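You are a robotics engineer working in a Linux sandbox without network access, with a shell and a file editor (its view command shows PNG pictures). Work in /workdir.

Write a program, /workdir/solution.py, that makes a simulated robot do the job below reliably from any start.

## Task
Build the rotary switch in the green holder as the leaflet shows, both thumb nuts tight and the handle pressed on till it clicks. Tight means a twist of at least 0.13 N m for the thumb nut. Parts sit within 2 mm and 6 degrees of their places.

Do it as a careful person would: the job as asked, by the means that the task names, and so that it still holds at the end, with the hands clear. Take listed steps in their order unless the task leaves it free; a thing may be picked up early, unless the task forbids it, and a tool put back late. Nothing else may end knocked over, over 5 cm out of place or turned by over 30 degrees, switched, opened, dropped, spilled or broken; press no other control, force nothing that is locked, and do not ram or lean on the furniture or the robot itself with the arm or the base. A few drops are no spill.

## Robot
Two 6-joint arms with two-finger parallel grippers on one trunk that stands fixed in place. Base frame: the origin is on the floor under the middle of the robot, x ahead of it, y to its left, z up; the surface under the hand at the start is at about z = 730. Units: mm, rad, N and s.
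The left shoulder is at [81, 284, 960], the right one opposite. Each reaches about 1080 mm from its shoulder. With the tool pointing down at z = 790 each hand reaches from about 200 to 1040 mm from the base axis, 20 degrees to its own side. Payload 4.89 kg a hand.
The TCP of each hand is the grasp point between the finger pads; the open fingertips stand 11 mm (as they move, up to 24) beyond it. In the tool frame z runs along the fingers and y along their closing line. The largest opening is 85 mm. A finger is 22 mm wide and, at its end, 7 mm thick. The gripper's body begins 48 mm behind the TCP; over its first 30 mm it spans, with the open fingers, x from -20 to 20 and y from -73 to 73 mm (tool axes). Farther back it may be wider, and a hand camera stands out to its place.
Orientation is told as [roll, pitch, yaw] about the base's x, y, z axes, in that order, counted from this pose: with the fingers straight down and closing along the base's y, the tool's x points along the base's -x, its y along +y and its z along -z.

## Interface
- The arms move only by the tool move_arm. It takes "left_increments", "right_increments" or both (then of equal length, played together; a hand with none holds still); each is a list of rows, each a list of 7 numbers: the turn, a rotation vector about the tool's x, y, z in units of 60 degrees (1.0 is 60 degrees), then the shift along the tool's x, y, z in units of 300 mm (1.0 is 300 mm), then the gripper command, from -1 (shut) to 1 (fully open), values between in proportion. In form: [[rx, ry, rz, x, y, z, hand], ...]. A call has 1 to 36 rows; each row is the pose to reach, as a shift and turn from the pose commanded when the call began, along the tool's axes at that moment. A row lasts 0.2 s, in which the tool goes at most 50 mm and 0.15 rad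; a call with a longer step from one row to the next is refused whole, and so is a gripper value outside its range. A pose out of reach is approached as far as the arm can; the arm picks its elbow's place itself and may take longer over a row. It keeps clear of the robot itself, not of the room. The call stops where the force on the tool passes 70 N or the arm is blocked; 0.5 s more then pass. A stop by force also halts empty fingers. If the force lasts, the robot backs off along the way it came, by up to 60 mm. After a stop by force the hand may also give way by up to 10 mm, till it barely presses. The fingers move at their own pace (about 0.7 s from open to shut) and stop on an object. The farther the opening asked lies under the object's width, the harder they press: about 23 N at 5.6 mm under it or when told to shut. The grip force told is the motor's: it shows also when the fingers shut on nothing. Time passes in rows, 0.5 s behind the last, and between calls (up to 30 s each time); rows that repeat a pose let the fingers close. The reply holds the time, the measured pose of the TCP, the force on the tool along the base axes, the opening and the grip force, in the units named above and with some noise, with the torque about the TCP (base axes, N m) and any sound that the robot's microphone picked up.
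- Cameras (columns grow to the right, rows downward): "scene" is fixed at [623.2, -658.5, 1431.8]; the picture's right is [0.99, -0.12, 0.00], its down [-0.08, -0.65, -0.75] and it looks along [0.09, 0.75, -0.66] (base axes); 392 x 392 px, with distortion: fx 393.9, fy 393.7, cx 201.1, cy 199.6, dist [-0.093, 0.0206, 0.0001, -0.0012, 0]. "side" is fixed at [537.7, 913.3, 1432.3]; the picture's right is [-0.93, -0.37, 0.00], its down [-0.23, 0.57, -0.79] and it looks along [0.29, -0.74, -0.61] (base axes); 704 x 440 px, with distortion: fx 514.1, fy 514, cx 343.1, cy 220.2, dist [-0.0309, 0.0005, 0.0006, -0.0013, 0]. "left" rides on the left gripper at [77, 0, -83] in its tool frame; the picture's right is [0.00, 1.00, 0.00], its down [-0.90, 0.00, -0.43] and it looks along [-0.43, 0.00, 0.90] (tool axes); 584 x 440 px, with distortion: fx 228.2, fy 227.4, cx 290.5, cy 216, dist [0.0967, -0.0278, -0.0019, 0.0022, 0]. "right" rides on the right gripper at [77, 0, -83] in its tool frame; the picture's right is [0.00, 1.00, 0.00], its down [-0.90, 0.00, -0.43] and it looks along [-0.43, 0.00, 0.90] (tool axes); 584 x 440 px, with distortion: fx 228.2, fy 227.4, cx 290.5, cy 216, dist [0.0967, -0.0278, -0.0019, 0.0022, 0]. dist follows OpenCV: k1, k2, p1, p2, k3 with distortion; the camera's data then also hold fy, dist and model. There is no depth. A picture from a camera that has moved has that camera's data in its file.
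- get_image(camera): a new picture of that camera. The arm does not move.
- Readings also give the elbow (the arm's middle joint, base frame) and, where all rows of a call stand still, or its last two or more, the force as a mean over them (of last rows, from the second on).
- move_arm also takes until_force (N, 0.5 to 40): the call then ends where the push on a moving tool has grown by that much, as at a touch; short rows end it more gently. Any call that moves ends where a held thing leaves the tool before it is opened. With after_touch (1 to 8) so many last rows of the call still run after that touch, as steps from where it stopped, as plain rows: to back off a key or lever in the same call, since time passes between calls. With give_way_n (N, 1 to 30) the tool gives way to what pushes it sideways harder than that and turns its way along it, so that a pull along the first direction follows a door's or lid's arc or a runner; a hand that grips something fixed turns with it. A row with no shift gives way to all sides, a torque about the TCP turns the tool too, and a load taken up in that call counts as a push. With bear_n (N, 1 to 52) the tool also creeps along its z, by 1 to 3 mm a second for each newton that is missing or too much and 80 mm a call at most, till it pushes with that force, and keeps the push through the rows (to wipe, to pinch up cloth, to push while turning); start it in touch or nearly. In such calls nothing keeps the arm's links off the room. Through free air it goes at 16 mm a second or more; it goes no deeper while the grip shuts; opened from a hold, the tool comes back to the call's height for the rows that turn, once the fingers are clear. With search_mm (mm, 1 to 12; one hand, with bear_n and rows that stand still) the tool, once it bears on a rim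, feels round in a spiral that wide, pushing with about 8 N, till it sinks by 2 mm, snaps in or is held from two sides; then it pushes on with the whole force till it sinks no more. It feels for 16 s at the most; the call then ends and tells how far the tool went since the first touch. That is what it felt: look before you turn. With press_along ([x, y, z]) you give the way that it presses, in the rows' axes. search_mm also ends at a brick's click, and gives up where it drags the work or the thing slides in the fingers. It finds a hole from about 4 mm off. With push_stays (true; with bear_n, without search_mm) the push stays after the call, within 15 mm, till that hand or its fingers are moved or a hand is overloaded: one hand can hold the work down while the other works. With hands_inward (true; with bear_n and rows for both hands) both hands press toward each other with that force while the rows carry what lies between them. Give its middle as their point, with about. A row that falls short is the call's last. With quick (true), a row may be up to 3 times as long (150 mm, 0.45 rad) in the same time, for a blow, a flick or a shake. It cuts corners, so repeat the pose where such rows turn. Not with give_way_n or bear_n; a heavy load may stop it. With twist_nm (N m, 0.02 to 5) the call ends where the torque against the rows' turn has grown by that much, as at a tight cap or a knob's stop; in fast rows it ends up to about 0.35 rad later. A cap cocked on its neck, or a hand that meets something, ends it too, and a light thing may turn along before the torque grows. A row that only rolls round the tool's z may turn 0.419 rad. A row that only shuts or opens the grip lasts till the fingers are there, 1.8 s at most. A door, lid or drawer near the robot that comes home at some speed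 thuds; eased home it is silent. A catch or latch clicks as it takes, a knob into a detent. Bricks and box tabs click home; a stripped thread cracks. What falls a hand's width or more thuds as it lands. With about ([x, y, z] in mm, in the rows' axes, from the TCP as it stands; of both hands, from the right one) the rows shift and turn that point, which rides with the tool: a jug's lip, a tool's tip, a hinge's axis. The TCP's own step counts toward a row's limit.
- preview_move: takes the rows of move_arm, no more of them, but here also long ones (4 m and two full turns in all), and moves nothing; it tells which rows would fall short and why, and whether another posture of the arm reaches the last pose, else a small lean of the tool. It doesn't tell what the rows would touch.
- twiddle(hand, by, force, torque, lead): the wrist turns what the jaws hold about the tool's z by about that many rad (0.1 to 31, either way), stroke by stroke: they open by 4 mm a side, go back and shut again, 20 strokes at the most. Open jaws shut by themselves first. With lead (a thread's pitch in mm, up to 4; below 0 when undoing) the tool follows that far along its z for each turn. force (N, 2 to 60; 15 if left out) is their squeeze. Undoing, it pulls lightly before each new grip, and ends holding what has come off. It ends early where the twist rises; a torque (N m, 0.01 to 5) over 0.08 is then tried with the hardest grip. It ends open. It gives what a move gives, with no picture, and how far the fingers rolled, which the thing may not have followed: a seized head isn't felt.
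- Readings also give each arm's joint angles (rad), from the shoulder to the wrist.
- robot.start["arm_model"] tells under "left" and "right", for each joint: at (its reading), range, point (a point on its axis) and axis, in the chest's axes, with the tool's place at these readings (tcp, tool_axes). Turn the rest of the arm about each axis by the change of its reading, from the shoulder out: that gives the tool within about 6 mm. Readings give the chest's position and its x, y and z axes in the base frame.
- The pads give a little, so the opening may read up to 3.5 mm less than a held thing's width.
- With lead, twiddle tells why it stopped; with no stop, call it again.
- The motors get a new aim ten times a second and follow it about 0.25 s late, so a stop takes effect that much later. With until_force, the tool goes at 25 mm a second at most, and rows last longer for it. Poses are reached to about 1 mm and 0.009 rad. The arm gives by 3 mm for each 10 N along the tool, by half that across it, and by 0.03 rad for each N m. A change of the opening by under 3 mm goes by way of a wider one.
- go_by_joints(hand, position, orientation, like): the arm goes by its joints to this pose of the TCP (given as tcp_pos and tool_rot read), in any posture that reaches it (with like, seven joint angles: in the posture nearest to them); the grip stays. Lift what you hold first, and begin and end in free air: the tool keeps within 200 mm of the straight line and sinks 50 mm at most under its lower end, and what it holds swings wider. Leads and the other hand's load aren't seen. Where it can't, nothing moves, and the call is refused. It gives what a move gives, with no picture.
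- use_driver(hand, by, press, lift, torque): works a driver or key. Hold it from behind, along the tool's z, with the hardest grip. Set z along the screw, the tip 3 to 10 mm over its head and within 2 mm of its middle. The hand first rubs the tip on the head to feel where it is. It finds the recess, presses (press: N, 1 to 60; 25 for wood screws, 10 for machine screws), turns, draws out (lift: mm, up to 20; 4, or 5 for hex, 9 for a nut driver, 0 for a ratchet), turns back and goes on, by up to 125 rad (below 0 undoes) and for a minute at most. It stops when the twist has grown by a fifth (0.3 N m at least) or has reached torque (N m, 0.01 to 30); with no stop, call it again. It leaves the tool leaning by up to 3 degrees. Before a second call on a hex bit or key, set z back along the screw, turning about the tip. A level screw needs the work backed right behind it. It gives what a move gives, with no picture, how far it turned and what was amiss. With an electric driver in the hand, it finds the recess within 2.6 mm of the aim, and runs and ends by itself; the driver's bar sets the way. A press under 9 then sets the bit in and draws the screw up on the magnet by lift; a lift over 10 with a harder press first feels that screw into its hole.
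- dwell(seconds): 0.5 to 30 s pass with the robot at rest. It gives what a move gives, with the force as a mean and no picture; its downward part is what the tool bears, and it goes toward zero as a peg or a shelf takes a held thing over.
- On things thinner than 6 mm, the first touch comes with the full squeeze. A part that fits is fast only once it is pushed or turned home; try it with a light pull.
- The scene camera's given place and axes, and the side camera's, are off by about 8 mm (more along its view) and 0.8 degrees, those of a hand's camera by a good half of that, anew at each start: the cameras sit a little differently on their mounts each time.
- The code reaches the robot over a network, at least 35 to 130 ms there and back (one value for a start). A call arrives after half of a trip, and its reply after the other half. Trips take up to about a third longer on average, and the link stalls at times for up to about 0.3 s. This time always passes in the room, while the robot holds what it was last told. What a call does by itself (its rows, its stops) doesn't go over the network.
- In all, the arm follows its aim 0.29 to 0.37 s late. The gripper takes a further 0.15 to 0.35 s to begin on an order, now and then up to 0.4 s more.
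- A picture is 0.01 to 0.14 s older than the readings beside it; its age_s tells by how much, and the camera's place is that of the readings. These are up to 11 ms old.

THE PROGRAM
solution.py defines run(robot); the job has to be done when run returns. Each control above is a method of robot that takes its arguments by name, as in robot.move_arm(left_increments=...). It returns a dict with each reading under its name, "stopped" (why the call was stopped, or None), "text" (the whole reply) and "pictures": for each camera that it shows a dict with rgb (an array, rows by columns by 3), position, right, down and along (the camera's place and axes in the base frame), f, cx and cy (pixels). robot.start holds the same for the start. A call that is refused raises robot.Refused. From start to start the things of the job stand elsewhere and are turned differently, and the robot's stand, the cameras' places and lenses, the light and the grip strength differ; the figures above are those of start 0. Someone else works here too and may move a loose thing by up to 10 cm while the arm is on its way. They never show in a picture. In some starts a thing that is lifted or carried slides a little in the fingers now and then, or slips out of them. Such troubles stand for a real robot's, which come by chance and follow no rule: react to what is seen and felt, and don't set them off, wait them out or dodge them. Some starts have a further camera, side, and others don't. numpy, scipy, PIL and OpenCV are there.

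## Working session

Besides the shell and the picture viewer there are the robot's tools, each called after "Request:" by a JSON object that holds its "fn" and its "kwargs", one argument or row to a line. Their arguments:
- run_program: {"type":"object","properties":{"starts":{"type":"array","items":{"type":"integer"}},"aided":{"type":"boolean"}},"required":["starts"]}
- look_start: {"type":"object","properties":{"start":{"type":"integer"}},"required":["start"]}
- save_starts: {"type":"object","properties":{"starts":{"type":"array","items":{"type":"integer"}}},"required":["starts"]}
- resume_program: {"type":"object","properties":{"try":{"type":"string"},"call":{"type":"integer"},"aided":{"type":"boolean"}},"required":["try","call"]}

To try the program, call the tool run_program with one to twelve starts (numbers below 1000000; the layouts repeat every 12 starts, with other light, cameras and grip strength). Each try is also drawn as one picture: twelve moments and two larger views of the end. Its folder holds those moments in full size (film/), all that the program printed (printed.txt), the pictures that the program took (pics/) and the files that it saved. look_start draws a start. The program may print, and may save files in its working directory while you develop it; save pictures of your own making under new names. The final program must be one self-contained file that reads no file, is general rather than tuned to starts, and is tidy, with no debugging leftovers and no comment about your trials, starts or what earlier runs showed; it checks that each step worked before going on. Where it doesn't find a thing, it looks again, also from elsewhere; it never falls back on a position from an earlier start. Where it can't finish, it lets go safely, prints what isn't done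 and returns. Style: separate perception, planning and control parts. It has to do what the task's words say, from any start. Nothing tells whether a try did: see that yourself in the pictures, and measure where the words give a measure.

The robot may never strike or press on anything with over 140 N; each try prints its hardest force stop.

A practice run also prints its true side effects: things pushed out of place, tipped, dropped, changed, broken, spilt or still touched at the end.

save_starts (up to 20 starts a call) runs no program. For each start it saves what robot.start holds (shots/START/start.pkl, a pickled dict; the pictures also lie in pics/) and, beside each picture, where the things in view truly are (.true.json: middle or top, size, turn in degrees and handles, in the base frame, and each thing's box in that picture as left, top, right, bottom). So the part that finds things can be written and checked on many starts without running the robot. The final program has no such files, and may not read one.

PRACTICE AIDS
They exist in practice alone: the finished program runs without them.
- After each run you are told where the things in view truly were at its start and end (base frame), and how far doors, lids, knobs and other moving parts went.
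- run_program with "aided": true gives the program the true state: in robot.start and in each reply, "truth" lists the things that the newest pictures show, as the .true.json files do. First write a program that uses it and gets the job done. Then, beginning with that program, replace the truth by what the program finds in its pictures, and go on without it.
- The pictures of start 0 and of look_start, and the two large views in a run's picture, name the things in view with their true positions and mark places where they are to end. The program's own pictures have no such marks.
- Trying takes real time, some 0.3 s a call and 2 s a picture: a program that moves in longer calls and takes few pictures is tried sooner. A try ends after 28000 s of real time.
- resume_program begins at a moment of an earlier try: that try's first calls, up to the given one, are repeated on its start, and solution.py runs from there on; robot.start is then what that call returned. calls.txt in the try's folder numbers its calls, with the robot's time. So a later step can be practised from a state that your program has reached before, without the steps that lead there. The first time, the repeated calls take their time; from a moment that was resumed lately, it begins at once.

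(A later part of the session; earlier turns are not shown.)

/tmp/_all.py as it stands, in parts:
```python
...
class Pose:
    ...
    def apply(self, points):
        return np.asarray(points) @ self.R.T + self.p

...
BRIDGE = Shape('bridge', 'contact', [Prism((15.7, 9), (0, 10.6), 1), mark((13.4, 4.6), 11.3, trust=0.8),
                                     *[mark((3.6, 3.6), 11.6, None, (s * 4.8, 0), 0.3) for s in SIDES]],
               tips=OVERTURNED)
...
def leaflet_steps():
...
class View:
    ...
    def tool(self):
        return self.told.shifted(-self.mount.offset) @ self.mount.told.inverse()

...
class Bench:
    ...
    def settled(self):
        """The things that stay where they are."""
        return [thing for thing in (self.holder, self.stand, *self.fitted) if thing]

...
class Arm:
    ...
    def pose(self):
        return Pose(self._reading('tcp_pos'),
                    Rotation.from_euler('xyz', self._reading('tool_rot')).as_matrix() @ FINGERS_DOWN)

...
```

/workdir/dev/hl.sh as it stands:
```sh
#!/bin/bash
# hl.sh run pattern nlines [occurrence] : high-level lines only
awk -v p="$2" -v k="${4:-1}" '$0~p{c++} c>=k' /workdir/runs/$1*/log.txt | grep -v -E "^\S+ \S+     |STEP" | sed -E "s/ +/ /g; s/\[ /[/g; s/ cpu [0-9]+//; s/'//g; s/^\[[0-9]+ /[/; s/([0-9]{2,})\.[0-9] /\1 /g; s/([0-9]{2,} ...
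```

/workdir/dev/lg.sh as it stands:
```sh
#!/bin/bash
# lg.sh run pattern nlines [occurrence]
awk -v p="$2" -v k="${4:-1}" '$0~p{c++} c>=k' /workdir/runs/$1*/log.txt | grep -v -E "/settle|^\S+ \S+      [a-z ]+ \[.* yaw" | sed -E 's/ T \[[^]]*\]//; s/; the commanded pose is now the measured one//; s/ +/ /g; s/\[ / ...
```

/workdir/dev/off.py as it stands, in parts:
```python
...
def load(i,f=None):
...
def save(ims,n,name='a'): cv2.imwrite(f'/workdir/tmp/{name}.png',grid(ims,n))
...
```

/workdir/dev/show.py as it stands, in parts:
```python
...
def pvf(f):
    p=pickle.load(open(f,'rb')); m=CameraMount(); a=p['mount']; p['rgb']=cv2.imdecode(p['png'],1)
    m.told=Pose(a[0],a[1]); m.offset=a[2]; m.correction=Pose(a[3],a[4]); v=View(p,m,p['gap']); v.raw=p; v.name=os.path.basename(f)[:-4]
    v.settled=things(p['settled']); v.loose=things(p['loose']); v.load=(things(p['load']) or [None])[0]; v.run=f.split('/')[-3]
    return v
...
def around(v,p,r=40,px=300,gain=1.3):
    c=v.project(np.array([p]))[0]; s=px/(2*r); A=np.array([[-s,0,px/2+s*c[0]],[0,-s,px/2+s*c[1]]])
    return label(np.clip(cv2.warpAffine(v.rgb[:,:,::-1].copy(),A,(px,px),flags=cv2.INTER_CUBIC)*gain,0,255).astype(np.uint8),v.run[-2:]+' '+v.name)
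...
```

```bash
cd /workdir; cat src/f_planning.py; sed -n 290,306p src/d_perception.py
```

```text
# ======================================================================================
# Planning
# ======================================================================================

CLEAR_HEIGHT = TABLE + 115      # over everything that stands on the table
CARRYING_HEIGHT = TABLE + 30    # over the loose parts
PARKING = {'left': Pose((420, 470, 1050), FINGERS_DOWN), 'right': Pose((420, -470, 1050), FINGERS_DOWN)}
HALF_TURN = Pose(R=about_z(np.pi))
RELEASE = 6.0                   # how much wider than a fitted part the fingers open
NUT_SWEEP = 1.7                 # a longer stroke would bring a finger to the spindle


def line_of_poses(start, goal, yaws, shift, angle):
    """Poses from start (left out) to goal, at most shift and angle apart; yaws are both ends' yaws."""
    leans = [yaw_and_lean(p.R)[1] for p in (start, goal)]
    swing = np.hypot(yaws[1] - yaws[0], norm(leans[1] - leans[0])) * 1.05
    count = max(1, int(np.ceil(max(norm(goal.p - start.p) / shift, swing / angle))))
    return [Pose(start.p + (goal.p - start.p) * t,
                 tool_axes(yaws[0] + (yaws[1] - yaws[0]) * t, leans[0] + (leans[1] - leans[0]) * t))
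            for t in np.arange(1, count + 1) / count]


def clearance(tool, gap, points, load=None):
    """The least distance from the hand and its load (a Thing in the tool frame) to any of the points."""
    local = tool.local(points)
    local = local[(np.abs(local[:, 0]) < 130) & (np.abs(local[:, 1]) < 110) & (local[:, 2] < 130)]
    room = box_distance(load.pose.local(local), load.shape.box[None]) if load else 40.0
    local[:, 1] = np.abs(local[:, 1])
    return min(room, box_distance(local[local[:, 2] < 50], hand_boxes(gap)))


def lowest_point(tool, gap, load=None):
    corners = [(x, s * y, z) for box in hand_boxes(gap) for x, y, z in product(*box.T) for s in SIDES]
    if load:
        corners += list(load.pose.apply(list(product(*load.shape.box.T))))
    return tool.apply(corners)[:, 2].min()


def nearby(points, pose, distance=230):
    return points[norm((points - pose.p)[:, :2]) < distance]


def viewing_pose(kinematics, target, distance, obstacles, yaw, slant, floor):
    """A tool pose that shows the target at the given slant (x, y) from the camera's axis, or None.

    Of the poses that are in reach and clear, it is the one nearest to upright and to the given yaw and distance.
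    """
    direction = CAMERA_IN_TOOL.R @ unit(np.array([*slant, 1.0]))
    outward = unit((target - kinematics.shoulder)[:2])
    options = sorted(product(np.arange(0, 0.8, 0.1), np.radians(np.arange(-180, 180, 20)), (0, 25, 50, 80)),
                     key=lambda o: 4 * o[0] + abs(o[1]) / 2 + o[2] / 120)
    for lean, change, farther in options:
        axes = tool_axes(yaw + change, outward * lean)
        pose = Pose(target - axes @ (CAMERA_IN_TOOL.p + direction * (distance + farther)), axes)
        pose = pose.raised(max(0.0, floor - lowest_point(pose, FULL_GAP)))
        if (kinematics.reaches(pose) and kinematics.stretch(pose) < 0.98
                and clearance(pose, FULL_GAP, obstacles) > 22):
            return pose
    return None


def route(kinematics, start, goal, gap, obstacles, floor, load=None):
    """Poses from straight over start to straight over goal that clear all in between, or None.

    A load is carried no higher than it has to be. Where the straight way is shut, the hand draws back first.
    """
    ends = [(pose, clearance(pose, gap, obstacles, load)) for pose in (start, goal)]

    def safe_height(pose):
        margin = min(10.0, *(room + distance_between(pose, end) / 3 - 0.5 for end, room in ends))
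        rise = floor - lowest_point(pose, gap, load)
        near = nearby(obstacles, pose)
        heights = pose.p[2] + (rise if load else max(rise, 0.0)) + np.arange(0, 200, 10)
        return next((z for z in heights if clearance(pose.at_height(z), gap, near, load) >= max(margin, 0.5)), 2000)

    for back_first, back_last in ((0, 0), (60, 0), (0, 60), (70, 70), (140, 0), (0, 140), (150, 150)):
        corners = [start, start.shifted((-back_first, 0, 0)), goal.shifted((-back_last, 0, 0)), goal]
        poses = [start]
        for a, b in zip(corners, corners[1:]):
            poses += line_of_poses(a, b, [kinematics.unwound_yaw(a), kinematics.unwound_yaw(b)], 22.0, 0.13)
        heights = np.array([safe_height(pose) for pose in poses])
        heights[[0, -1]] = np.maximum(heights[[0, -1]], (start.p[2], goal.p[2]))
        heights = np.max([heights, np.r_[heights[1:], 0], np.r_[0, heights[:-1]]], 0)
        poses = [pose.at_height(z) for pose, z in zip(poses, heights)]
        if kinematics.reaches(*poses):
            return poses
    return None


@dataclass(eq=False)
class Hold:
    """The tool's pose in a part's frame, and the part's width between the fingers."""
    tool: Pose
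    width: float
    cost: float = 0.0


@dataclass
class Pick:
    """One way of taking a part."""
    side: str
    hold: Hold
    source: Pose        # the part, turned to the one of its like poses that the hold refers to
    opening: float
    cost: float


@dataclass
class Transfer:
    """A part, its pick and where it then goes: to its seat (final) or to a handier place on the table."""
    part: Thing
    pick: Pick
    target: Pose
    final: bool


def like_poses(shape, pose):
    """The poses in which a part looks the same."""
    count = 2 if shape.symmetry else 12
    return [pose @ Pose(R=about_z(2 * np.pi * k / count)) for k in range(count)]


def pinch(tips, skin):
    """What fingers whose tips' middle has this pose take of a part: its width, its middle, and how deep they bite."""
    x, y, z = tips.local(skin).T
    depth = np.minimum(11 - np.abs(x), -z)
    between = y[depth > -1.5]
    if not len(between):
        return 0.0, 0.0, 0.0
    width, middle = np.ptp(between), (between.min() + between.max()) / 2
    return width, middle, min(depth[side * (y - middle) > width / 2 - 0.5].max() for side in SIDES)


def regular_holds(shape, grips, pitches):
    """Yields the holds that these grips give at these pitches, save those that would slip off."""
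    for (rank, grip), pitch in product(enumerate(grips), pitches):
        tool = grip.hold(pitch)
        bite = pinch(tool @ Pose(UP * fingertip(grip.width)), shape.skin)[2]
        if bite > 4:
            yield Hold(tool, grip.width, 2 * rank + 15 * abs(pitch) + 3 * max(5 - bite, 0))


def free_holds(part, anyhow):
    """Yields holds for a part however it lies: at its anchor and along its own level axes, or anyhow."""
    shape, axes, skin = part.shape, part.pose.R, part.skin
    lines = axes.T if shape.symmetry else [axes[:, 2], unit(np.cross(axes[:, 2], UP + (1e-3, 0, 0)))]
    lines = [(line, 0) for line in lines if abs(line[2]) < 0.4]
    if anyhow:
        lines += [(about_z(angle)[:, 0], 8) for angle in np.arange(0, np.pi, np.pi / 8)]
    anchor, floor, top = part.pose.apply(shape.anchor), skin[:, 2].min(), skin[:, 2].max()
    levels = [floor + 1.2, floor + 4, floor + 7] + [top - 20] * int(top - floor > 30)
    for (line, surcharge), sign, pitch in product(lines, SIDES, np.linspace(-0.8, 0.8, 9)):
        down = unit(line * line[2] - UP)
        frame = np.c_[np.cross(sign * line, down), sign * line, down]
        tool, extent = frame @ turn((0, pitch, 0)), (skin - anchor) @ frame[:, 0]
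        offsets = np.arange(extent.min() - 6, extent.max() + 7, 4) if anyhow else range(-12, 13, 3)
        for offset, level in product(offsets, levels):
            tips = Pose(anchor + frame[:, 0] * offset, tool).at_height(level + 11 * abs(np.sin(pitch)))
            width, middle, bite = pinch(tips, skin)
            if bite > 2.8 and 5 < width < FULL_GAP - 7:
                pose = part.pose.inverse() @ tips @ Pose((0, middle, -fingertip(width)))
                yield Hold(pose, width, surcharge + 2 * abs(pitch) + abs(offset) / 8 + max(6 - bite, 0) ** 1.5
                           + (level - floor) / 10)


def release_pose(shape, hold):
    """How a held part is best let go over the origin, and what that costs.

    The hand pitches so that the part comes as near upright as it can (the spindle: flat) and has least to fall.
    """
    in_hand, options = hold.tool.inverse(), []
    upright = np.clip(np.arctan2(in_hand.R[0, 2], -in_hand.R[2, 2]), -0.8, 0.8)
    for pitch in (upright, *np.arange(-4, 5) * 0.2):
        tool = Pose(R=FINGERS_DOWN @ turn((0, pitch, 0)))
        part = Thing(shape, tool @ in_hand)
        drop = max(part.footing[2] - lowest_point(tool, hold.width) + 0.5, 0.0)
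        tilt = abs(part.pose.tilt - QUARTER) if shape is SPINDLE else part.pose.tilt
        pose = part.pose.shifted(UP * drop - part.footing)
        options.append((pose.spun(-pose.yaw if tilt < 0.1 else 0.0, np.zeros(3)), 12 * tilt + 0.6 * drop))
    return min(options, key=lambda option: option[1])


def reach_in(shape, hold):
    """How far the fingers reach past the nearest point of a part that they hold."""
    return fingertip(hold.width) - hold.tool.local(shape.skin)[:, 2].min()


def hover_pose(shape, source, hold):
    """Where the hand waits and looks before it takes a part: drawn back along its fingers."""
    return source @ hold.tool @ Pose((0, 0, -reach_in(shape, hold) - 24))


def lift_height(shape):
    return 26.0 if shape is SPINDLE else 14.0


class TransferPlanner:
    """Chooses the arm and the hold for a part, and a stop on the table if no one hold does it all."""

    def __init__(self, kinematics, bench):
        self.kinematics, self.bench = kinematics, bench
        self.busy_side = None

    def plan(self, steps, busy_side):
        """The next transfer toward the first of the steps; None if none of its parts can be taken."""
        self.busy_side = busy_side
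        return next(filter(None, self._transfers(steps)), None)

    def resting_place(self, side, shape, hold, near):
        """Where and how a held part can be let go, or None."""
        obstacles, release = self.bench.obstacles(), release_pose(shape, hold)[0]
        return next((place @ release for place in self._free_places(shape, near, obstacles)
                     if self._can_put_down(side, Thing(shape, place @ release), hold, obstacles)), None)

    def _transfers(self, steps):
        """Yields transfers, or None for those that cannot be done, the most pressing first."""
        step, loose = steps[0], self.bench.loose
        seatings = self._regular_seatings(step)
        parts = [part for part in loose if part.shape is step.shape]
        for part in parts:
            if part.in_line_with(self.bench.seat(step)):
                yield self._push_on(part, seatings)
        if step.shape is SPINDLE:
            yield from (self._to_seat_as_it_lies(part, step) for part in parts if not part.is_upright)
        yield from (self._to_table(part) for part in loose if not part.is_upright)
        yield from (self._rescue(part, steps) for part in loose if part.is_upright)
        yield from (self._to_seat(part, seatings, self.bench.obstacles(part)) for part in parts if part.is_upright)
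        yield from (self._to_table(part, seatings) for part in parts if part.is_upright)
        yield from (self._to_table(part, anyhow=True) for part in parts)
        for part in parts:
            yield from (self._to_table(other) for other in things_near(loose, part.middle, 25 + part.shape.radius)
                        if other is not part)

    def _strain(self, side, *poses):
        """A cost for poses near the arm's limits; None if one is beyond them or near the other hand."""
        kinematics = self.kinematics[side]
        other = next(pose for name, pose in PARKING.items() if name != side)
        stretch = max(map(kinematics.stretch, poses))
        if stretch > 0.988 or not kinematics.reaches(*poses) or min(distance_between(p, other) for p in poses) < 270:
            return None
        return 100 * max(stretch - 0.96, 0) + 0.2 * max(abs(kinematics.roll(pose)) for pose in poses)

    def _seatings(self, step, holds):
        """For each side and hold with which the part can be fitted: the cost and the seat."""
        seat, seatings = self.bench.seat(step), {}
        obstacles = nearby(np.concatenate([self.bench.surroundings(), *(thing.skin for thing in self.bench.settled),
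                                           *(part.skin for part in self.bench.loose if part.is_upright)]), seat)
        if step.shape is NUT:
            seat = seat @ Pose(R=about_z(NUT_SWEEP / 2))
        for hold, pose in product(holds, (seat, seat @ HALF_TURN)):
            tool = pose @ hold.tool
            way = [tool.raised(z) for z in np.linspace(0, step.waiting_height - step.seat.p[2] + 8, 8)]
            if step.shape is NUT:
                way.append(tool @ Pose(R=about_z(NUT_SWEEP)))
            if tool.R[2, 2] > -np.cos(0.85) or any(clearance(at, hold.width + extra, obstacles) < 0.5
                                                   for at in way for extra in (0, RELEASE)):
                continue
            for side in self.kinematics:
                strain = self._strain(side, *way)
                if strain is not None and strain < seatings.get((side, hold), (np.inf,))[0]:
                    seatings[side, hold] = strain, pose
        return seatings

    def _regular_seatings(self, step):
        most = {NUT: 0, SPINDLE: 7}.get(step.shape, 2)
        pitches = np.arange(-most, most + 1) / 10
        return self._seatings(step, regular_holds(step.shape, FITTING_GRIPS[step.shape], pitches))

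    def _picks(self, part, ways, obstacles, free=False):
        """Yields the picks that are in reach and clear; ways are pairs of a side and a hold.

        Free holds refer to the part just as it lies, and make do with less room.
        """
        obstacles, own = nearby(obstacles, part.pose, 330), part.skin
        least_room = 3.0 if part.is_upright and not free else 0.3
        for (side, hold), source in product(ways, [part.pose] if free else like_poses(part.shape, part.pose)):
            tool, hover = source @ hold.tool, hover_pose(part.shape, source, hold)
            strain = self._strain(side, tool, hover, tool.raised(lift_height(part.shape) + 12))
            if strain is None or lowest_point(tool, hold.width) < TABLE + 1:
                continue
            way = [tool.shifted((hover.p - tool.p) * share) for share in (0.0, 0.3, 0.65, 1.0)]
            for extra in (22, 14, 8, 5):
                opening = min(hold.width + extra, FULL_GAP)
                room = min(clearance(pose, opening, obstacles) for pose in way)
                if room >= least_room + extra / 8 and clearance(tool, opening, own) >= 1.5:
                    cost = strain + hold.cost + (22 - extra) / 8 + max(10 - room, 0) / 3
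                    yield Pick(side, hold, source, opening, cost + 0.7 * (side != self.busy_side))
                    break

    def _to_seat(self, part, seatings, obstacles, free=False):
        options = [(pick, *seatings[pick.side, pick.hold]) for pick in self._picks(part, seatings, obstacles, free)]
        if not options:
            return None
        pick, _, seat = min(options, key=lambda option: option[0].cost + option[1])
        return Transfer(part, pick, seat, True)

    def _to_seat_as_it_lies(self, part, step):
        return self._to_seat(part, self._seatings(step, free_holds(part, False)), self.bench.obstacles(part), True)

    def _push_on(self, part, seatings):
        """A transfer that takes a part in line with its seat as if it had been brought there."""
        if not seatings:
            return None
        (side, hold), (_, seat) = min(seatings.items(), key=lambda item: item[0][1].cost + item[1][0])
        return Transfer(part, Pick(side, hold, Pose(part.pose.p, seat.R), hold.width + RELEASE, 0.0), seat, True)

    def _rescue(self, part, steps):
        """A transfer that takes a part away before the growing stack shuts it in; None if there is no need."""
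        last = max((index for index, step in enumerate(steps) if step.shape is part.shape), default=0)
        if last == 0 or part.shape is SPINDLE or distance_between(part.pose, self.bench.holder.pose) > 160:
            return None
        stack = [Thing(step.shape, self.bench.seat(step)) for step in steps[:last]]
        later = np.concatenate([self.bench.surroundings(), *(thing.skin for thing in self.bench.settled + stack)])
        if any(self._shifting_picks(part, later)):
            return None
        return self._to_table(part, self._regular_seatings(steps[last]), later)

    def _free_places(self, shape, near, obstacles):
        """Poses on the open table before the holder, the handiest first.

        A leaning hand needs room from tall things, and a place where the like has been tried before comes late.
        """
        holder = self.bench.holder.pose
        places = holder.p + [(x, y, 0) for x in range(-250, -60, 20) for y in range(-300, 301, 20)]

        def room_from(points, most):
            points = np.reshape(points, (-1, 3))
            return np.array([norm((points - place)[:, :2]).min(initial=most) for place in places])

        room = room_from([*obstacles, *self.bench.specks], 55 + shape.radius) - shape.radius
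        tried = [part.middle for part in self.bench.gone if part.shape is shape and not part.is_upright]
        costs = (norm(places - near.p) + norm(places - holder.p) - 6 * room - 3 * room_from(tried, 60)
                 - 3 * room_from(obstacles[obstacles[:, 2] > TABLE + 40], 160))
        spots = spread_out([Pose(places[index]) for index in np.argsort(costs) if room[index] > 20], 35)
        return [Pose.upright(*spot.p, holder.yaw + k * np.pi / 4) for spot in spots for k in (0, 4, 2, 6, 1, 3, 5, 7)]

    def _can_put_down(self, side, part, hold, obstacles):
        tool, load = part.pose @ hold.tool, Thing(part.shape, hold.tool.inverse())
        strain = self._strain(side, tool, tool.raised(50), tool.shifted(-tool.R[:, 2] * 45))
        return (strain is not None and strain < 2
                and clearance(tool, min(hold.width + 14, FULL_GAP), obstacles, load) > 6)

    def _shifting_picks(self, part, obstacles, anyhow=False):
        """Yields picks for moving a part on the table, the best first."""
        if part.pose.tilt < 0.35 and part.shape is not SPINDLE and not anyhow:
            holds = regular_holds(part.shape, shifting_grips(part.shape), np.arange(-5, 6) * 0.16)
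            yield from self._picks(part, [(side, hold) for hold in sorted(holds, key=lambda hold: hold.cost)
                                          for side in self.kinematics], obstacles)
        if anyhow or not part.is_upright:
            holds = [Hold(hold.tool, hold.width, hold.cost + release_pose(part.shape, hold)[1])
                     for hold in free_holds(part, anyhow)]
            yield from self._picks(part, [(side, hold) for hold in sorted(holds, key=lambda hold: hold.cost)
                                          for side in self.kinematics], obstacles, True)

    def _to_table(self, part, seatings=None, later=(), anyhow=False):
        """A transfer to the open table; with seatings, to where the part can go on among the later obstacles."""
        if part.shape is SPINDLE and part.is_upright:
            return None
        obstacles = self.bench.obstacles(part)
        later = np.concatenate([obstacles, np.reshape(later, (-1, 3))])
        picks = sorted(islice(self._shifting_picks(part, obstacles, anyhow), 24), key=lambda pick: pick.cost)[:6]
        releases = [release_pose(part.shape, pick.hold)[0] for pick in picks]

        def stop_at(place):
            return next((Transfer(part, pick, place @ release, False) for pick, release in zip(picks, releases)
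                         if self._can_put_down(pick.side, Thing(part.shape, place @ release), pick.hold, obstacles)),
                        None)

        stops = map(stop_at, self._free_places(part.shape, part.pose, obstacles))
        return next((stop for stop in islice(filter(None, stops), 150)
                     if seatings is None or self._to_seat(Thing(part.shape, stop.target), seatings, later)), None)
    'yellow': ((-0.15, 0.4, 50), (0.55, 3.0, 255)),
    'brass': ((-0.15, 0.25, 10), (0.7, 3.0, 255)),
    'blue': ((-2.0, -1.5, 20), (-0.08, -0.17, 255)),
    'green': ((-1.0, -0.1, 20), (0.03, 0.6, 255)),
    'contact': ((-0.15, -0.12, 40), (0.38, 0.75, 255)),
    'ivory': ((-0.18, -0.18, 70), (0.3, 0.4, 255)),
    'black': ((-0.2, -0.25, 0), (0.25, 0.3, 150)),
    'any': ((-3.0, -3.0, 0), (3.0, 3.0, 255))}


def is_colour(rgb, name):
    logs = np.log(rgb + 8)
    values = np.stack([logs[..., 0] - logs[..., 1], logs[..., 1] - logs[..., 2], rgb[..., 1]], -1)
    low, high = COLOUR_BOUNDS[name]
    return ((values >= low) & (values <= high)).all(-1)
```

```bash
cd /workdir/dev; python show.py 026_start8008/044 026_start8008/045 026_start8008/046 026_start8008/047 026_start8008/048 026_start8008/049 026_start8008/050 026_start8008/051; ./hl.sh 026_start8008 "STEP deck 2" 45
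```

```text
[404] TAKE deck [874 302 737] yaw 117 tilt 0 sc 0.69 left w 56 open 78 lean [-0 0.] cost 0.9
[422] SEEN (deck, [0.06 -0.19 0 ] [-0 -0 0.06], 0.71)
[450] PLACED deck [0.67 -0.61 0.75] [-0.05 -0.15 0.13] 0.67
[450] TAKE yellow cam [1044 -315 735] yaw 35 tilt 0 sc 0.62 right w 21 open 44 lean [0.39 0.27] cost 8.2
[471] SEEN (yellow cam, [0.62 -0.47 -0 ] [0 -0 -0.04], 0.69)
[480] PUT [719 -245 730 ] yaw 90 tilt 0 True
[490] TAKE yellow cam [719 -244 735] yaw 90 tilt 0 sc 1.00 right w 19 open 41 lean [-0 -0.] cost 0.0
[496] SEEN (yellow cam, [1.77 0.79 -0 ] [0 -0 -0.04], 0.79)
[521] PLACED yellow cam [0.3 -0.07 -0.29] [0.41 -0.1 0.02] 0.65
[521] TAKE bridge [682 -18 735] yaw -58 tilt 0 sc 0.68 right w 16 open 38 lean [0 0.] cost 0.0
[527] SEEN (bridge, [0.13 0.75 -0 ] [0 0 -0.68], 0.67)
[570] PLACED bridge [0.28 -0.45 0.41] [1.74 -0.34 2.45] 0.31
[570] TAKE bridge [794 -198 735] yaw -15 tilt 0 sc 0.67 right w 16 open 38 lean [0 -0.] cost 0.2
[576] SEEN (bridge, [0.2 0.9 0 ] [-0 -0 0.83], 0.68)
[625] PLACED bridge [0.5 -0.97 0.03] [1.69 0.16 0.72] 0.33
[625] TAKE deck [756 256 737] yaw 163 tilt 0 sc 0.68 left w 56 open 78 lean [0 -0.] cost 0.8
[641] SEEN (deck, [-0.08 -0.02 0 ] [-0 -0 0.02], 0.73)
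[711] TROUBLE the deck 3 does not go into its seat
[711] RECOVER
[718] PUT [539 -44 730 ] yaw 90 tilt 0 False
[759] EXAMINE deck [539 -44 737] yaw 90 tilt 0 sc 1.00 -> deck [539 -44 737] yaw 90 tilt 0 sc 0.64
[759] TAKE deck [539 -44 737] yaw 90 tilt 0 sc 0.64 left w 56 open 78 lean [-0 -0.] cost 0.2
[772] SEEN (deck, [0.01 0.09 0 ] [-0 0 -0.04], 0.69)
[837] TROUBLE the deck 3 does not go into its seat
[837] RECOVER
[839] PUT [539 -44 730 ] yaw 90 tilt 0 False
[879] EXAMINE deck [539 -44 737] yaw 90 tilt 0 sc 1.00 -> deck [539 -43 737] yaw 90 tilt 0 sc 0.64
[879] TAKE deck [539 -43 737] yaw 90 tilt 0 sc 0.64 left w 56 open 78 lean [-0 0.] cost 0.2
[892] SEEN (deck, [-0.08 -0.05 -0 ] [-0 -0 -0.12], 0.68)
[953] TROUBLE the deck 3 does not go into its seat
[953] RECOVER
[956] PUT [539 -44 730 ] yaw 90 tilt 0 False
[996] EXAMINE deck [539 -44 737] yaw 90 tilt 0 sc 1.00 -> deck [537 -42 737] yaw 90 tilt 0 sc 0.64
[996] TAKE deck [537 -42 737] yaw 90 tilt 0 sc 0.64 left w 56 open 78 lean [-0 0.] cost 0.2
[1010] SEEN (deck, [-0.04 0.15 -0 ] [-0 0 -0.14], 0.69)
[1085] TROUBLE the deck 3 does not go into its seat
[1085] RECOVER
[1087] PUT [539 -44 730 ] yaw 90 tilt 0 False
[1128] EXAMINE deck [539 -44 737] yaw 90 tilt 0 sc 1.00 -> deck [540 -45 737] yaw 90 tilt 0 sc 0.64
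[1128] TAKE deck [540 -45 737] yaw 90 tilt 0 sc 0.64 left w 56 open 78 lean [-0 0.] cost 0.2
[1141] SEEN (deck, [-0 0.21 0 ] [-0 -0 -0.06], 0.7)
[1204] TROUBLE the deck 3 does not go into its seat
[1204] RECOVER
[1210] PUT [539 -44 730 ] yaw 90 tilt 0 False
[1250] EXAMINE deck [539 -44 737] yaw 90 tilt 0 sc 1.00 -> deck [539 -41 737] yaw 90 tilt 0 sc 0.64
```

View /workdir/tmp/a.png

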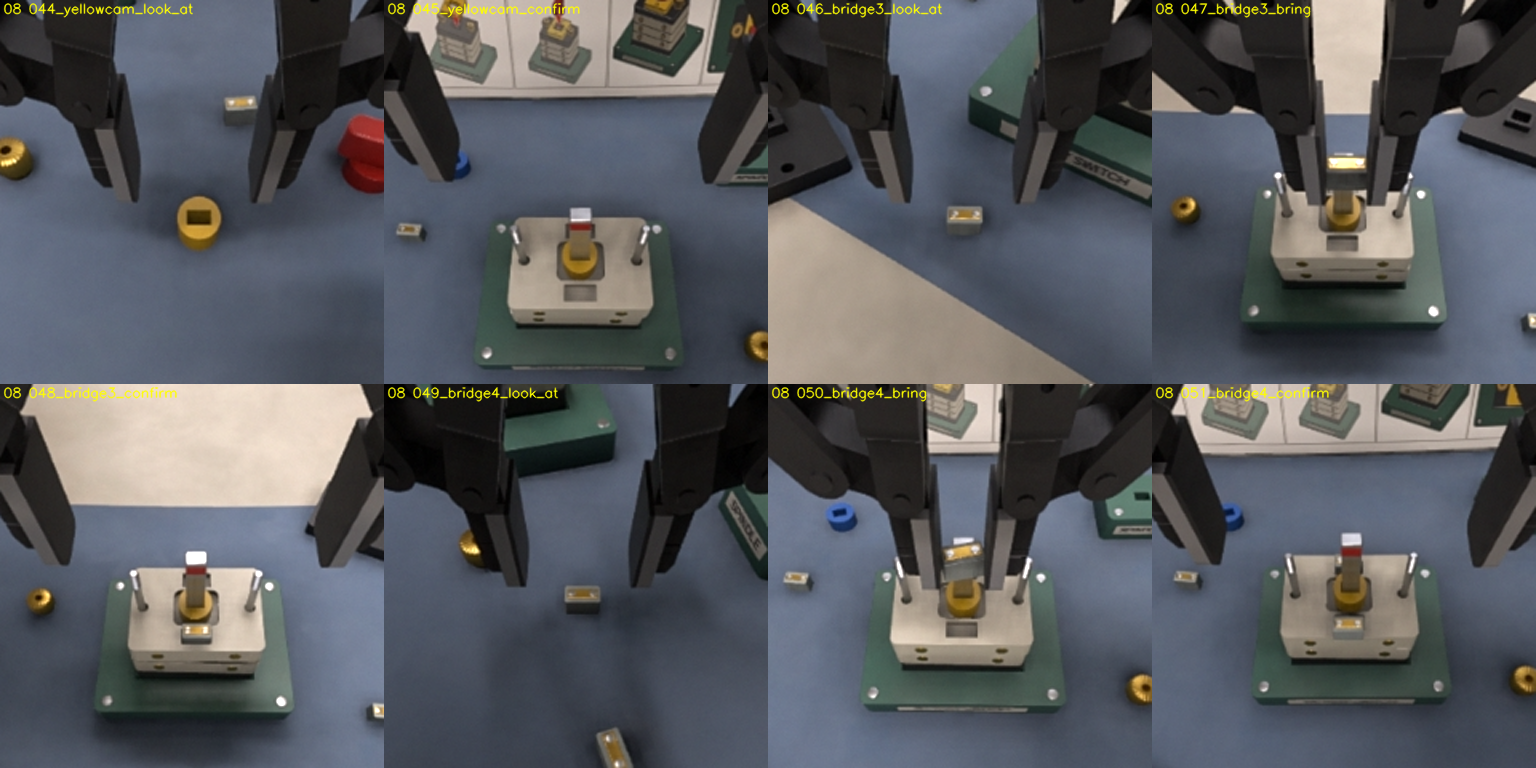

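```bash
cd /workdir/dev; ./lg.sh 026_start8008 "STEP bridge 3" 120 | cut -c1-210
```

```text
[218 521] STEP bridge 3 cpu 65
[218 521] TAKE bridge [682.2 -18.7 735.3] yaw -58 tilt 0 sc 0.68 right w 16.0 open 38 lean [0. 0.] cost 0.0 cpu 65
[219 527] r _take/travel 17 p [678.5 -20.3 790.5] F [-0.2 1.2 0.9] gap 38.6 0.1 
[220 527] LOOK 046_bridge3_look_at
[220 527] SEEN ('bridge', '[0.13 0.75 -0. ] [0. 0. -0.68]', 0.67)
[223 532] r _take/feel 3 {'until_force': 6} p [676.8 -22.4 758.5] F [0. 0.7 -0.2] gap 38.6 0.0 
[227 536] r grasp/set_gap 1 p [677. -21.3 758.7] F [-0.1 0.4 0.7] gap 16.1 24.9 
[228 537] r _bring/shift 3 p [677.8 -22.1 773. ] F [0.1 -0.4 0. ] gap 16.1 25.2 
[229 544] r _bring/travel 30 p [815. -44.1 870.9] F [-0.4 -0.2 -0.1] gap 16.1 24.9 
[230 544] LOOK 047_bridge3_bring
[231 548] r _line_up/feel 4 {'until_force': 6} p [815. -44.8 819.9] F [0.2 -0.6 1.2] gap 16.1 24.7 
[233 549] over [0.13 0.3 5.7 ]
[234 550] r _sink/feel 3 {'until_force': 6} p [815.2 -44.6 816.6] F [-0.4 0.5 1.3] gap 16.1 24.7 stopped in row 2 (right hand): force
[234 550] over [0.03 0.34 4.6 ]
[235 563] r _sink/search_downward 3 {'bear_n': 8, 'search_mm': 3} p [812.9 -44. 812.1] F [1.7 1.4 1.7] gap 16.1 24.9 the right tool went since the first touch: [-2.5, 0.6, -4.3] stopped in row 3 (righ
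[235 563] over [-2.07 0.97 0.05]
[235 563] over [-2.07 0.97 0.05]
[236 564] r _sink/feel 3 {'until_force': 6} p [813. -44.2 812.1] F [1.4 -0.1 1.2] gap 16.1 25.0 stopped in row 3 (right hand): force
[236 564] over [-2.03 0.73 0.07]
[237 566] r let_go/set_gap 1 p [813. -44.3 812.1] F [-0.2 -0.1 -0.6] gap 21.8 0.1 
[238 568] r _rise_over_switch/shift 7 p [813.1 -45.6 879.7] F [1.1 0.2 1.1] gap 21.8 0.0 
[239 570] r _fit/set_gap 1 p [813.1 -45.6 879.7] F [-0.3 0. 0.2] gap 84.7 0.0 
[240 570] LOOK 048_bridge3_confirm
[240 570] PLACED bridge [0.28 -0.45 0.41] [1.74 -0.34 2.45] 0.31
[240 570] STEP bridge 4 cpu 66
[240 570] TAKE bridge [794.7 -198.3 735.3] yaw -15 tilt 0 sc 0.67 right w 16.0 open 38 lean [0. -0.] cost 0.2 cpu 66
[241 576] r _take/travel 25 p [791.5 -203.6 789.9] F [-0.3 0.4 -0.2] gap 38.2 0.1 
[242 576] LOOK 049_bridge4_look_at
[242 576] SEEN ('bridge', '[0.2 0.9 0. ] [-0. -0. 0.83]', 0.68)
[246 582] r _take/feel 3 {'until_force': 6} p [792.9 -204.3 759.6] F [-0.7 0. 0.3] gap 38.2 0.2 
[249 586] r grasp/set_gap 1 p [794.1 -203.6 758.9] F [0.1 0.1 0.1] gap 17.7 24.8 
[250 587] r _bring/shift 3 p [793.6 -204.8 771.3] F [-0.3 0.3 -0.3] gap 17.7 25.2 
[251 592] r _bring/travel 21 p [764.5 -44.9 870.9] F [-0.2 -0.1 0.5] gap 17.7 24.6 
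[252 592] LOOK 050_bridge4_bring
[256 598] r _line_up/feel 4 {'until_force': 6} p [763.8 -42.6 818.7] F [0. 0.4 -0.1] gap 17.7 24.6 
[258 600] over [-0.39 -0.15 6.38]
[259 601] r _sink/feel 3 {'until_force': 6} p [763.3 -44.2 815.4] F [-0.8 -0.8 0.9] gap 15.7 24.6 stopped in row 2 (right hand): force
[259 601] over [-0.09 0.05 3.08]
[260 619] r _sink/search_downward 3 {'bear_n': 8, 'search_mm': 3} p [760.5 -43.6 814.4] F [2.3 -3.9 6.3] gap 15.7 24.6 the right tool went since the first touch: [-2.7, 0.7, -1.0]
[260 619] over [-2.63 0.45 2.13]
[260 619] over [-2.63 0.45 2.13]
[261 620] r let_go/set_gap 1 p [760.5 -43.4 814.7] F [-0.4 -0.5 -0.2] gap 22.1 0.1 
[262 623] r _rise_over_switch/shift 7 p [758.2 -42.6 875.3] F [-0.3 0.6 0. ] gap 22.1 0.0 
[263 625] r _fit/set_gap 1 p [758.2 -42.6 875.2] F [-0.1 0.9 0.1] gap 85.1 0.0 
[264 625] LOOK 051_bridge4_confirm
[264 625] PLACED bridge [0.5 -0.97 0.03] [1.69 0.16 0.72] 0.33
[264 625] STEP deck 3 cpu 66
[264 625] TAKE deck [756. 256.9 737.5] yaw 163 tilt 0 sc 0.68 left w 56.0 open 78 lean [0. -0.] cost 0.8 cpu 67
[265 632] r park/travel 30 p [428.2 -474.9 1048.1] F [1.2 0.4 -0.1] gap 85.1 0.1 
[266 634] r park/travel 5 p [428.4 -474.7 1048.1] F [-0.5 -0.1 -0.2] gap 85.1 0.2 
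[267 641] l _take/travel 32 p [756.5 258.1 787.4] F [-0.3 1.1 -0.6] gap 78.5 0.0 
[268 641] LOOK 052_deck3_look_at
[268 641] SEEN ('deck', '[-0.08 -0.02 0. ] [-0. -0. 0.02]', 0.73)
[270 646] l _take/feel 3 {'until_force': 6} p [755.9 256.2 759.3] F [-0.1 -0.4 0.2] gap 78.5 0.1 
[272 648] l grasp/set_gap 1 p [756.3 257.2 758.4] F [1.5 -0.2 -0.7] gap 56.0 24.7 
[273 650] l _bring/shift 3 p [756. 257.1 772.3] F [-0.5 0.3 -1. ] gap 56.0 24.8 
[274 656] l _bring/travel 25 p [791.6 -43.2 870.3] F [0.2 -0.4 -1. ] gap 56.0 25.2 
[276 658] l _line_up/feel 3 {'until_force': 6} p [789.6 -45.7 863.7] F [-1.1 0.3 -0.2] gap 56.0 24.7 
[282 664] over [0.45 0.29 47.2 ]
[283 666] l _sink/feel 4 {'until_force': 6} p [790.5 -45.3 827.5] F [0.4 0.4 1. ] gap 56.0 24.7 stopped in row 2 (left hand): force
[283 666] over [1.02 -0.11 11.1 ]
[284 683] l _sink/search_downward 3 {'bear_n': 8, 'search_mm': 3} p [790.8 -43.7 826.4] F [-1.3 -0.6 6.3] gap 56.0 24.9 the left tool went since the first touch: [0.2, 1.8, -0.5]
[284 683] over [0.76 1.22 10. ]
[284 683] over [0.76 1.22 10. ]
[285 686] l _draw_out/draw_up 9 p [790. -43.3 863.1] F [-0.3 -0.2 -0.4] gap 56.0 24.8 
[287 688] l _line_up/feel 3 {'until_force': 6} p [790.4 -44.5 863.3] F [-0.3 -0.5 -0.8] gap 56.0 24.2 
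[290 691] over [-0.43 -0.1 47.1 ]
[291 694] l _sink/feel 4 {'until_force': 6} p [789.2 -44.9 827.3] F [0.5 0.1 1.6] gap 56.0 24.8 stopped in row 2 (left hand): force
[291 694] over [-0.33 0.2 10.9 ]
[292 711] l _sink/search_downward 3 {'bear_n': 8, 'search_mm': 4.5} p [781.1 -46.8 827.3] F [7.6 5.8 7.1] gap 56.0 24.6 the left tool went since the first touch: [-8.2, -1.7, 0.3]
[292 711] over [-8.01 -1.53 10.91]
[292 711] over [-8.01 -1.53 10.91]
[292 711] TROUBLE the deck 3 does not go into its seat
[292 711] RECOVER
[293 712] l _draw_out/draw_up 2 p [781.2 -46.6 827.1] F [5.6 6. 7.2] gap 56.0 24.1 
[294 713] l _draw_out/draw_up 2 p [781.2 -46.6 827. ] F [5.9 4.5 5.7] gap 56.0 24.5 
[295 714] l _draw_out/draw_up 2 p [781.9 -46.5 826.9] F [3.7 3.7 5.5] gap 56.0 24.4 
[296 716] l _draw_out/draw_up 2 p [782.3 -46.2 826.7] F [2.7 2.4 6.3] gap 56.0 24.3 
[297 718] l _draw_out/draw_up 10 p [780.4 -47.3 864.7] F [0.5 0.3 -0.3] gap 56.0 24.5 
[297 718] PUT [539.6 -44.9 730. ] yaw 90 tilt 0 False
[298 724] l _put_down/travel 25 p [586.4 -44.8 790.7] F [-0.2 -0.6 -0.2] gap 56.0 24.7 
[299 727] l _put_down/travel 11 p [540.3 -44.1 784.5] F [-0.7 -0.7 0. ] gap 56.0 24.6 
[300 729] l _put_down/feel 3 {'until_force': 4} p [540.3 -44.5 758.7] F [-0.5 0.1 1. ] gap 56.0 25.0 stopped in row 1 (left hand): force
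[301 731] l let_go/set_gap 1 p [540.3 -44.5 758.7] F [0.2 0.2 0.3] gap 70.9 0.0 
[302 732] l _put_down/shift 4 p [539.6 -45.4 781.3] F [0.6 0.1 -0.5] gap 70.9 0.1 
[303 738] l view/travel 25 p [571.7 -35.3 855.4] F [0.5 -0.9 0.7] gap 85.3 0.0 
[304 743] l view/travel 21 p [595.1 -28.7 835. ] F [-0.1 -0.9 -0.7] gap 85.3 0.0 
[305 743] LOOK 053_deck3_examine
[306 748] l view/travel 22 p [527.4 13. 835. ] F [-0.1 0.6 0.5] gap 85.3 0.1 
[307 748] LOOK 054_deck3_examine
[308 754] l view/travel 22 p [483.2 -58.3 835.7] F [0.4 -0.1 -0.1] gap 85.3 0.0 
[309 754] LOOK 055_deck3_examine
[310 759] l view/travel 22 p [549.2 -102.8 835.6] F [-0.1 -0.1 0.7] gap 85.3 0.1 
[311 759] LOOK 056_deck3_examine
[311 759] EXAMINE deck [539.6 -44.9 737.4] yaw 90 tilt 0 sc 1.00 -> deck [539.7 -44. 737.4] yaw 90 tilt 0 sc 0.64 cpu 72
[311 759] STEP deck 3 cpu 72
[311 759] TAKE deck [539.7 -44. 737.4] yaw 90 tilt 0 sc 0.64 left w 56.0 open 78 lean [-0. -0.] cost 0.2 cpu 72
[312 769] l _take/travel 24 p [541.1 -56.6 858.8] F [0.5 0.1 -0.1] gap 78.4 0.1 
[313 772] l _take/travel 13 p [540.1 -45. 788.2] F [0. -0.7 -0.8] gap 78.4 0.0 
[314 772] LOOK 057_deck3_look_at
[314 772] SEEN ('deck', '[0.01 0.09 0. ] [-0. 0. -0.04]', 0.69)
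[316 777] l _take/feel 3 {'until_force': 6} p [539.3 -43.9 758.5] F [0.3 -0.4 -0.3] gap 78.4 0.0 
[317 779] l grasp/set_gap 1 p [539.4 -43.9 758.7] F [-0.2 -0.2 2.7] gap 56.0 24.3 
[318 780] l _bring/shift 3 p [538.9 -43.3 772. ] F [0.6 0.4 0.2] gap 56.0 25.5 
[319 786] l _bring/travel 22 p [789.3 -45.1 870.7] F [0.4 0.4 -1. ] gap 56.0 24.4 
[320 787] l _line_up/feel 3 {'until_force': 6} p [789.3 -45.1 864.1] F [-0.3 0.2 -0.5] gap 56.0 24.4 
[323 790] over [0.11 0.51 47.2 ]
[324 791] l _sink/feel 4 {'until_force': 6} p [790.1 -44.7 857.9] F [0.9 1.8 1.5] gap 56.0 24.7 stopped in row 1 (left hand): force
[324 791] over [0.51 0.11 41.4 ]
[325 809] l _sink/search_downward 3 {'bear_n': 8, 'search_mm': 3} p [788. -44.5 857.7] F [0.8 0.1 8.3] gap 56.0 25.1 the left tool went since the first touch: [-1.6, -0.4, -0.3]
[325 809] over [-1.3 0.32 41.2 ]
[325 809] over [-1.3 0.32 41.2 ]
[326 810] l _draw_out/draw_up 4 p [787.1 -44.1 862. ] F [0.6 0.2 0.1] gap 56.0 24.9 
[328 812] l _line_up/feel 3 {'until_force': 6} p [790.3 -45.4 863.4] F [0.7 -0.8 -0.7] gap 56.0 25.1 
[334 818] over [-0.49 -0.33 47.2 ]
[335 820] l _sink/feel 4 {'until_force': 6} p [789.7 -45.1 858.2] F [-0.2 -0.2 1.5] gap 56.0 24.7 stopped in row 1 (left hand): force
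[335 820] over [-0.29 -0.23 41.7 ]
[336 837] l _sink/search_downward 3 {'bear_n': 8, 'search_mm': 4.5} p [794.2 -43.4 857.5] F [-1. 0.2 8. ] gap 56.0 25.0 the left tool went since the first touch: [4.0, 1.7, -0.4]
[336 837] over [4.3 1.44 41. ]
[336 837] over [4.3 1.44 41. ]
```

```bash
cd /workdir/dev; cat x_log.py; cat > t_tmp.py <<'E'
from show import *
ims=[]
for run,names in (('026_start8008',['037','039','047','050']),):
    pass
fs=sorted(glob.glob('/workdir/runs/026_start8008/v/*bridge[1-4]_bring*'))
for f in fs:
    v=pvf(f); ims.append(around(v,(v.tool@v.load.pose).apply(BRIDGE.middle),36,380))
fs=sorted(glob.glob('/workdir/runs/026_start8008/v/*bridge[1-4]_confirm*'))
steps={s.name.replace(' ',''):s for s in leaflet_steps()}
for f in fs:
    v=pvf(f); st=steps[v.name.split('_')[1]]; ims.append(around(v,(v.settled[0].pose@st.seat).apply(BRIDGE.middle),30,380))
save(ims,4)
E
python t_tmp.py
```

```text
import pickle,os,sys,time,traceback
np.set_printoptions(suppress=True,precision=2,linewidth=250)
LOG=open('log.txt','w'); STATE={'n':0,'t':0.0,'step':'setup','calls':0}
START=int(os.getcwd().split('start')[-1])
def log(*a): LOG.write(f"[{STATE['calls']} {STATE['t']:.0f}] "+' '.join(str(x) for x in a)+'\n'); LOG.flush()
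def fp(p): return f'{p.p.round(1)} yaw {np.degrees(p.yaw):.0f} tilt {np.degrees(p.tilt):.0f}'
def ft(t): return t and f'{t.shape.name} {t.middle.round(1)} yaw {np.degrees(t.pose.yaw):.0f} tilt {np.degrees(t.pose.tilt):.0f} sc {t.score:.2f}'
def dpose(a,b):
    d=a.inverse()@b; return f'{d.p} {np.degrees(turn_vector(d.R))}'
def wrapm(cls,name,before=None,after=None):
    f=getattr(cls,name)
    def g(self,*a,**k):
        if before: before(self,*a,**k)
        r=f(self,*a,**k)
        if after: after(self,r,*a,**k)
        return r
    setattr(cls,name,g)
def brief(a):
    t=a.readings['text']; extra=[l for l in t.split('\n') if not l.startswith(('left_','right_','time','chest','left joints','right joints'))]
    e=' '.join(extra).replace('the force on the tool changed by as much as was asked; the commanded pose now lies on the row\'s line, as far along as the tool got','force')
    return f"p {a.pose.p} F {a.force} T {a._reading('torque')} gap {a.gap} {a._reading('finger_force')} {e[:400]}"
_send0=Arm._send
def _send(self,poses,**o):
    try: return _send0(self,poses,**o)
    finally:
        STATE['t']=self.readings['time']; STATE['calls']+=1
        who=[f.name for f in traceback.extract_stack()[-8:-1] if f.name not in ('g','move','go','_send')]
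        log('    ',self.side[0],'/'.join(who[-2:]),len(poses),{k:v for k,v in o.items() if k!='press_along'} or '',brief(self))
Arm._send=_send
def flat(t):
    if isinstance(t,dict): return [t] if 'name' in t else [x for v in t.values() for x in flat(v)]
    return [x for v in t for x in flat(v)] if isinstance(t,(list,tuple)) else []
def _look(self):
    rep=self.robot.get_image(camera=self.side); pic=rep['pictures'][self.side]; STATE['truth']=flat(rep.get('truth')); STATE['n']+=1; STATE['calls']+=1
    who=[f.name for f in traceback.extract_stack()[-5:-1] if f.name not in ('g','view','<listcomp>','_look_again')][-1].strip('_')
    name=f"{STATE['n']:03d}_{STATE['step'].replace(' ','')}_{who}"; m=self.mount
    d={k:v for k,v in pic.items() if k!='rgb'}; d['png']=cv2.imencode('.png',pic['rgb'])[1]
    b=STATE.get('team') and STATE['team'].bench
    th=lambda L:[(t.shape.name,t.pose.p,t.pose.R,t.score) for t in L]
    os.makedirs('v',exist_ok=True)
    pickle.dump(dict(d,tcp=self.pose.p,R=self.pose.R,gap=self.gap,side=self.side,mount=[m.told.p,m.told.R,m.offset,m.correction.p,m.correction.R],
        truth=STATE['truth'],load=self.load and th([self.load]),settled=b and th(b.settled),loose=b and th(b.loose),leaflet=b and b.leaflet.pose.p),open(f'v/{name}.pkl','wb'))
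    log('     LOOK',name); v=View(pic,self.mount,self.gap); STATE['view']=v
    return v
Arm.look=_look
wrapm(Team,'__init__',after=lambda s,r,*a:STATE.update(team=s))
def _b(s): STATE['step']=s.step.name; log('STEP',s.step.name,'cpu',round(time.process_time()))
wrapm(Builder,'_advance',_b)
def _t(s,part,pick):
    tool=pick.source@pick.hold.tool
    log(' TAKE',ft(part),pick.side,f'w {pick.hold.width:.1f} open {pick.opening:.0f} lean',yaw_and_lean(tool.R)[1],f'cost {pick.cost:.1f} cpu',round(time.process_time()))
wrapm(Builder,'_take',_t)
wrapm(Builder,'_put_down',lambda s,place,sure:log(' PUT',fp(place),sure))
wrapm(Builder,'_recover',lambda s:log(' RECOVER'))
wrapm(Builder,'_height_over',after=lambda s,r,seat:log('     over',(s.arm.pose@s.arm.load.pose).p-seat.p))
wrapm(Scout,'look_at',after=lambda s,r,part:log('  SEEN',r and (r.shape.name,dpose(part.pose,r.pose),round(r.score,2))))
def true_near(t):
    c=[x for x in STATE.get('truth') or [] if t.shape.name in x['name'] and 'centre' in x and 'stand' not in x['name']]
    x=min(c,key=lambda x:norm(np.array(x['centre'])-t.middle),default=None)
    return x and f"TRUE d {(np.array(x['centre'])-t.middle).round().astype(int)} tilt {x.get('tilt')}"
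wrapm(Scout,'examine',after=lambda s,r,t:log("  EXAMINE",ft(t),'->',ft(best_of(r)),true_near(best_of(r) or t) or '','cpu',round(time.process_time())))
wrapm(Scout,'search',lambda s,lost:log(' SEARCH',ft(lost)))
wrapm(Scout,'_find_newcomer',after=lambda s,r,*a:log('  FOUND',ft(r[0]),f'merit {r[1]:.2f}'))
_nv=Bench.novelty
def _nov(s,t,*a):
    r=_nv(s,t,*a)
    if t.score>.4 and not hasattr(t,'logged'): t.logged=1; log('      nov',ft(t),round(r,2))
    return r
Bench.novelty=_nov
_bb=Builder.build
def _build(s):
    try: _bb(s)
    except Exception: log('EXC',traceback.format_exc()); raise
Builder.build=_build
wrapm(Scout,'_calibrate',after=lambda s,r:log(' CAL',fp(r),s.team.arm.mount.correction.p,np.degrees(turn_vector(s.team.arm.mount.correction.R))))
_ti=Trouble.__init__
def _tr(s,m,*a): _ti(s,m,*a); log(' TROUBLE',m)
Trouble.__init__=_tr
def _n(s,r,*a):
    if s.fitted: return log(' STOCK again',len(s.loose),ft(s.loose[-1]) if s.loose else '')
    log(' STOCK leaflet',s.leaflet.pose.p-s.holder.pose.p,round(s.leaflet.score,2),'stand',s.stand and fp(s.stand.pose),len(s.loose))
    for t in s.loose: log('      ',ft(t))
wrapm(Bench,'take_stock',after=_n)
_ff=find_fallen
def find_fallen(*a):
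    r=_ff(*a); log('  FALLEN',len(r),[ft(t) for t in r[:3]],'cpu',round(time.process_time())); return r
_sp=seated_pose
def seated_pose(views,thing,settled):
    r=_sp(views,thing,settled); log('  PLACED',thing.shape.name,dpose(thing.pose,r.pose),round(r.score,2)); return r
def _tw(s,r,angle,torque):
    STATE['t']=s.readings['time']; STATE['calls']+=1; t=s.readings['text']
    log('  TWIDDLE',torque,r,s.pose.p,'roll',s._reading('joint angles')[-1],'gap',s.gap,t[t.find('fingers rolled'):].replace('\n',' | '),re.findall('heard:.*',t))
wrapm(Arm,'twiddle',after=_tw)
```

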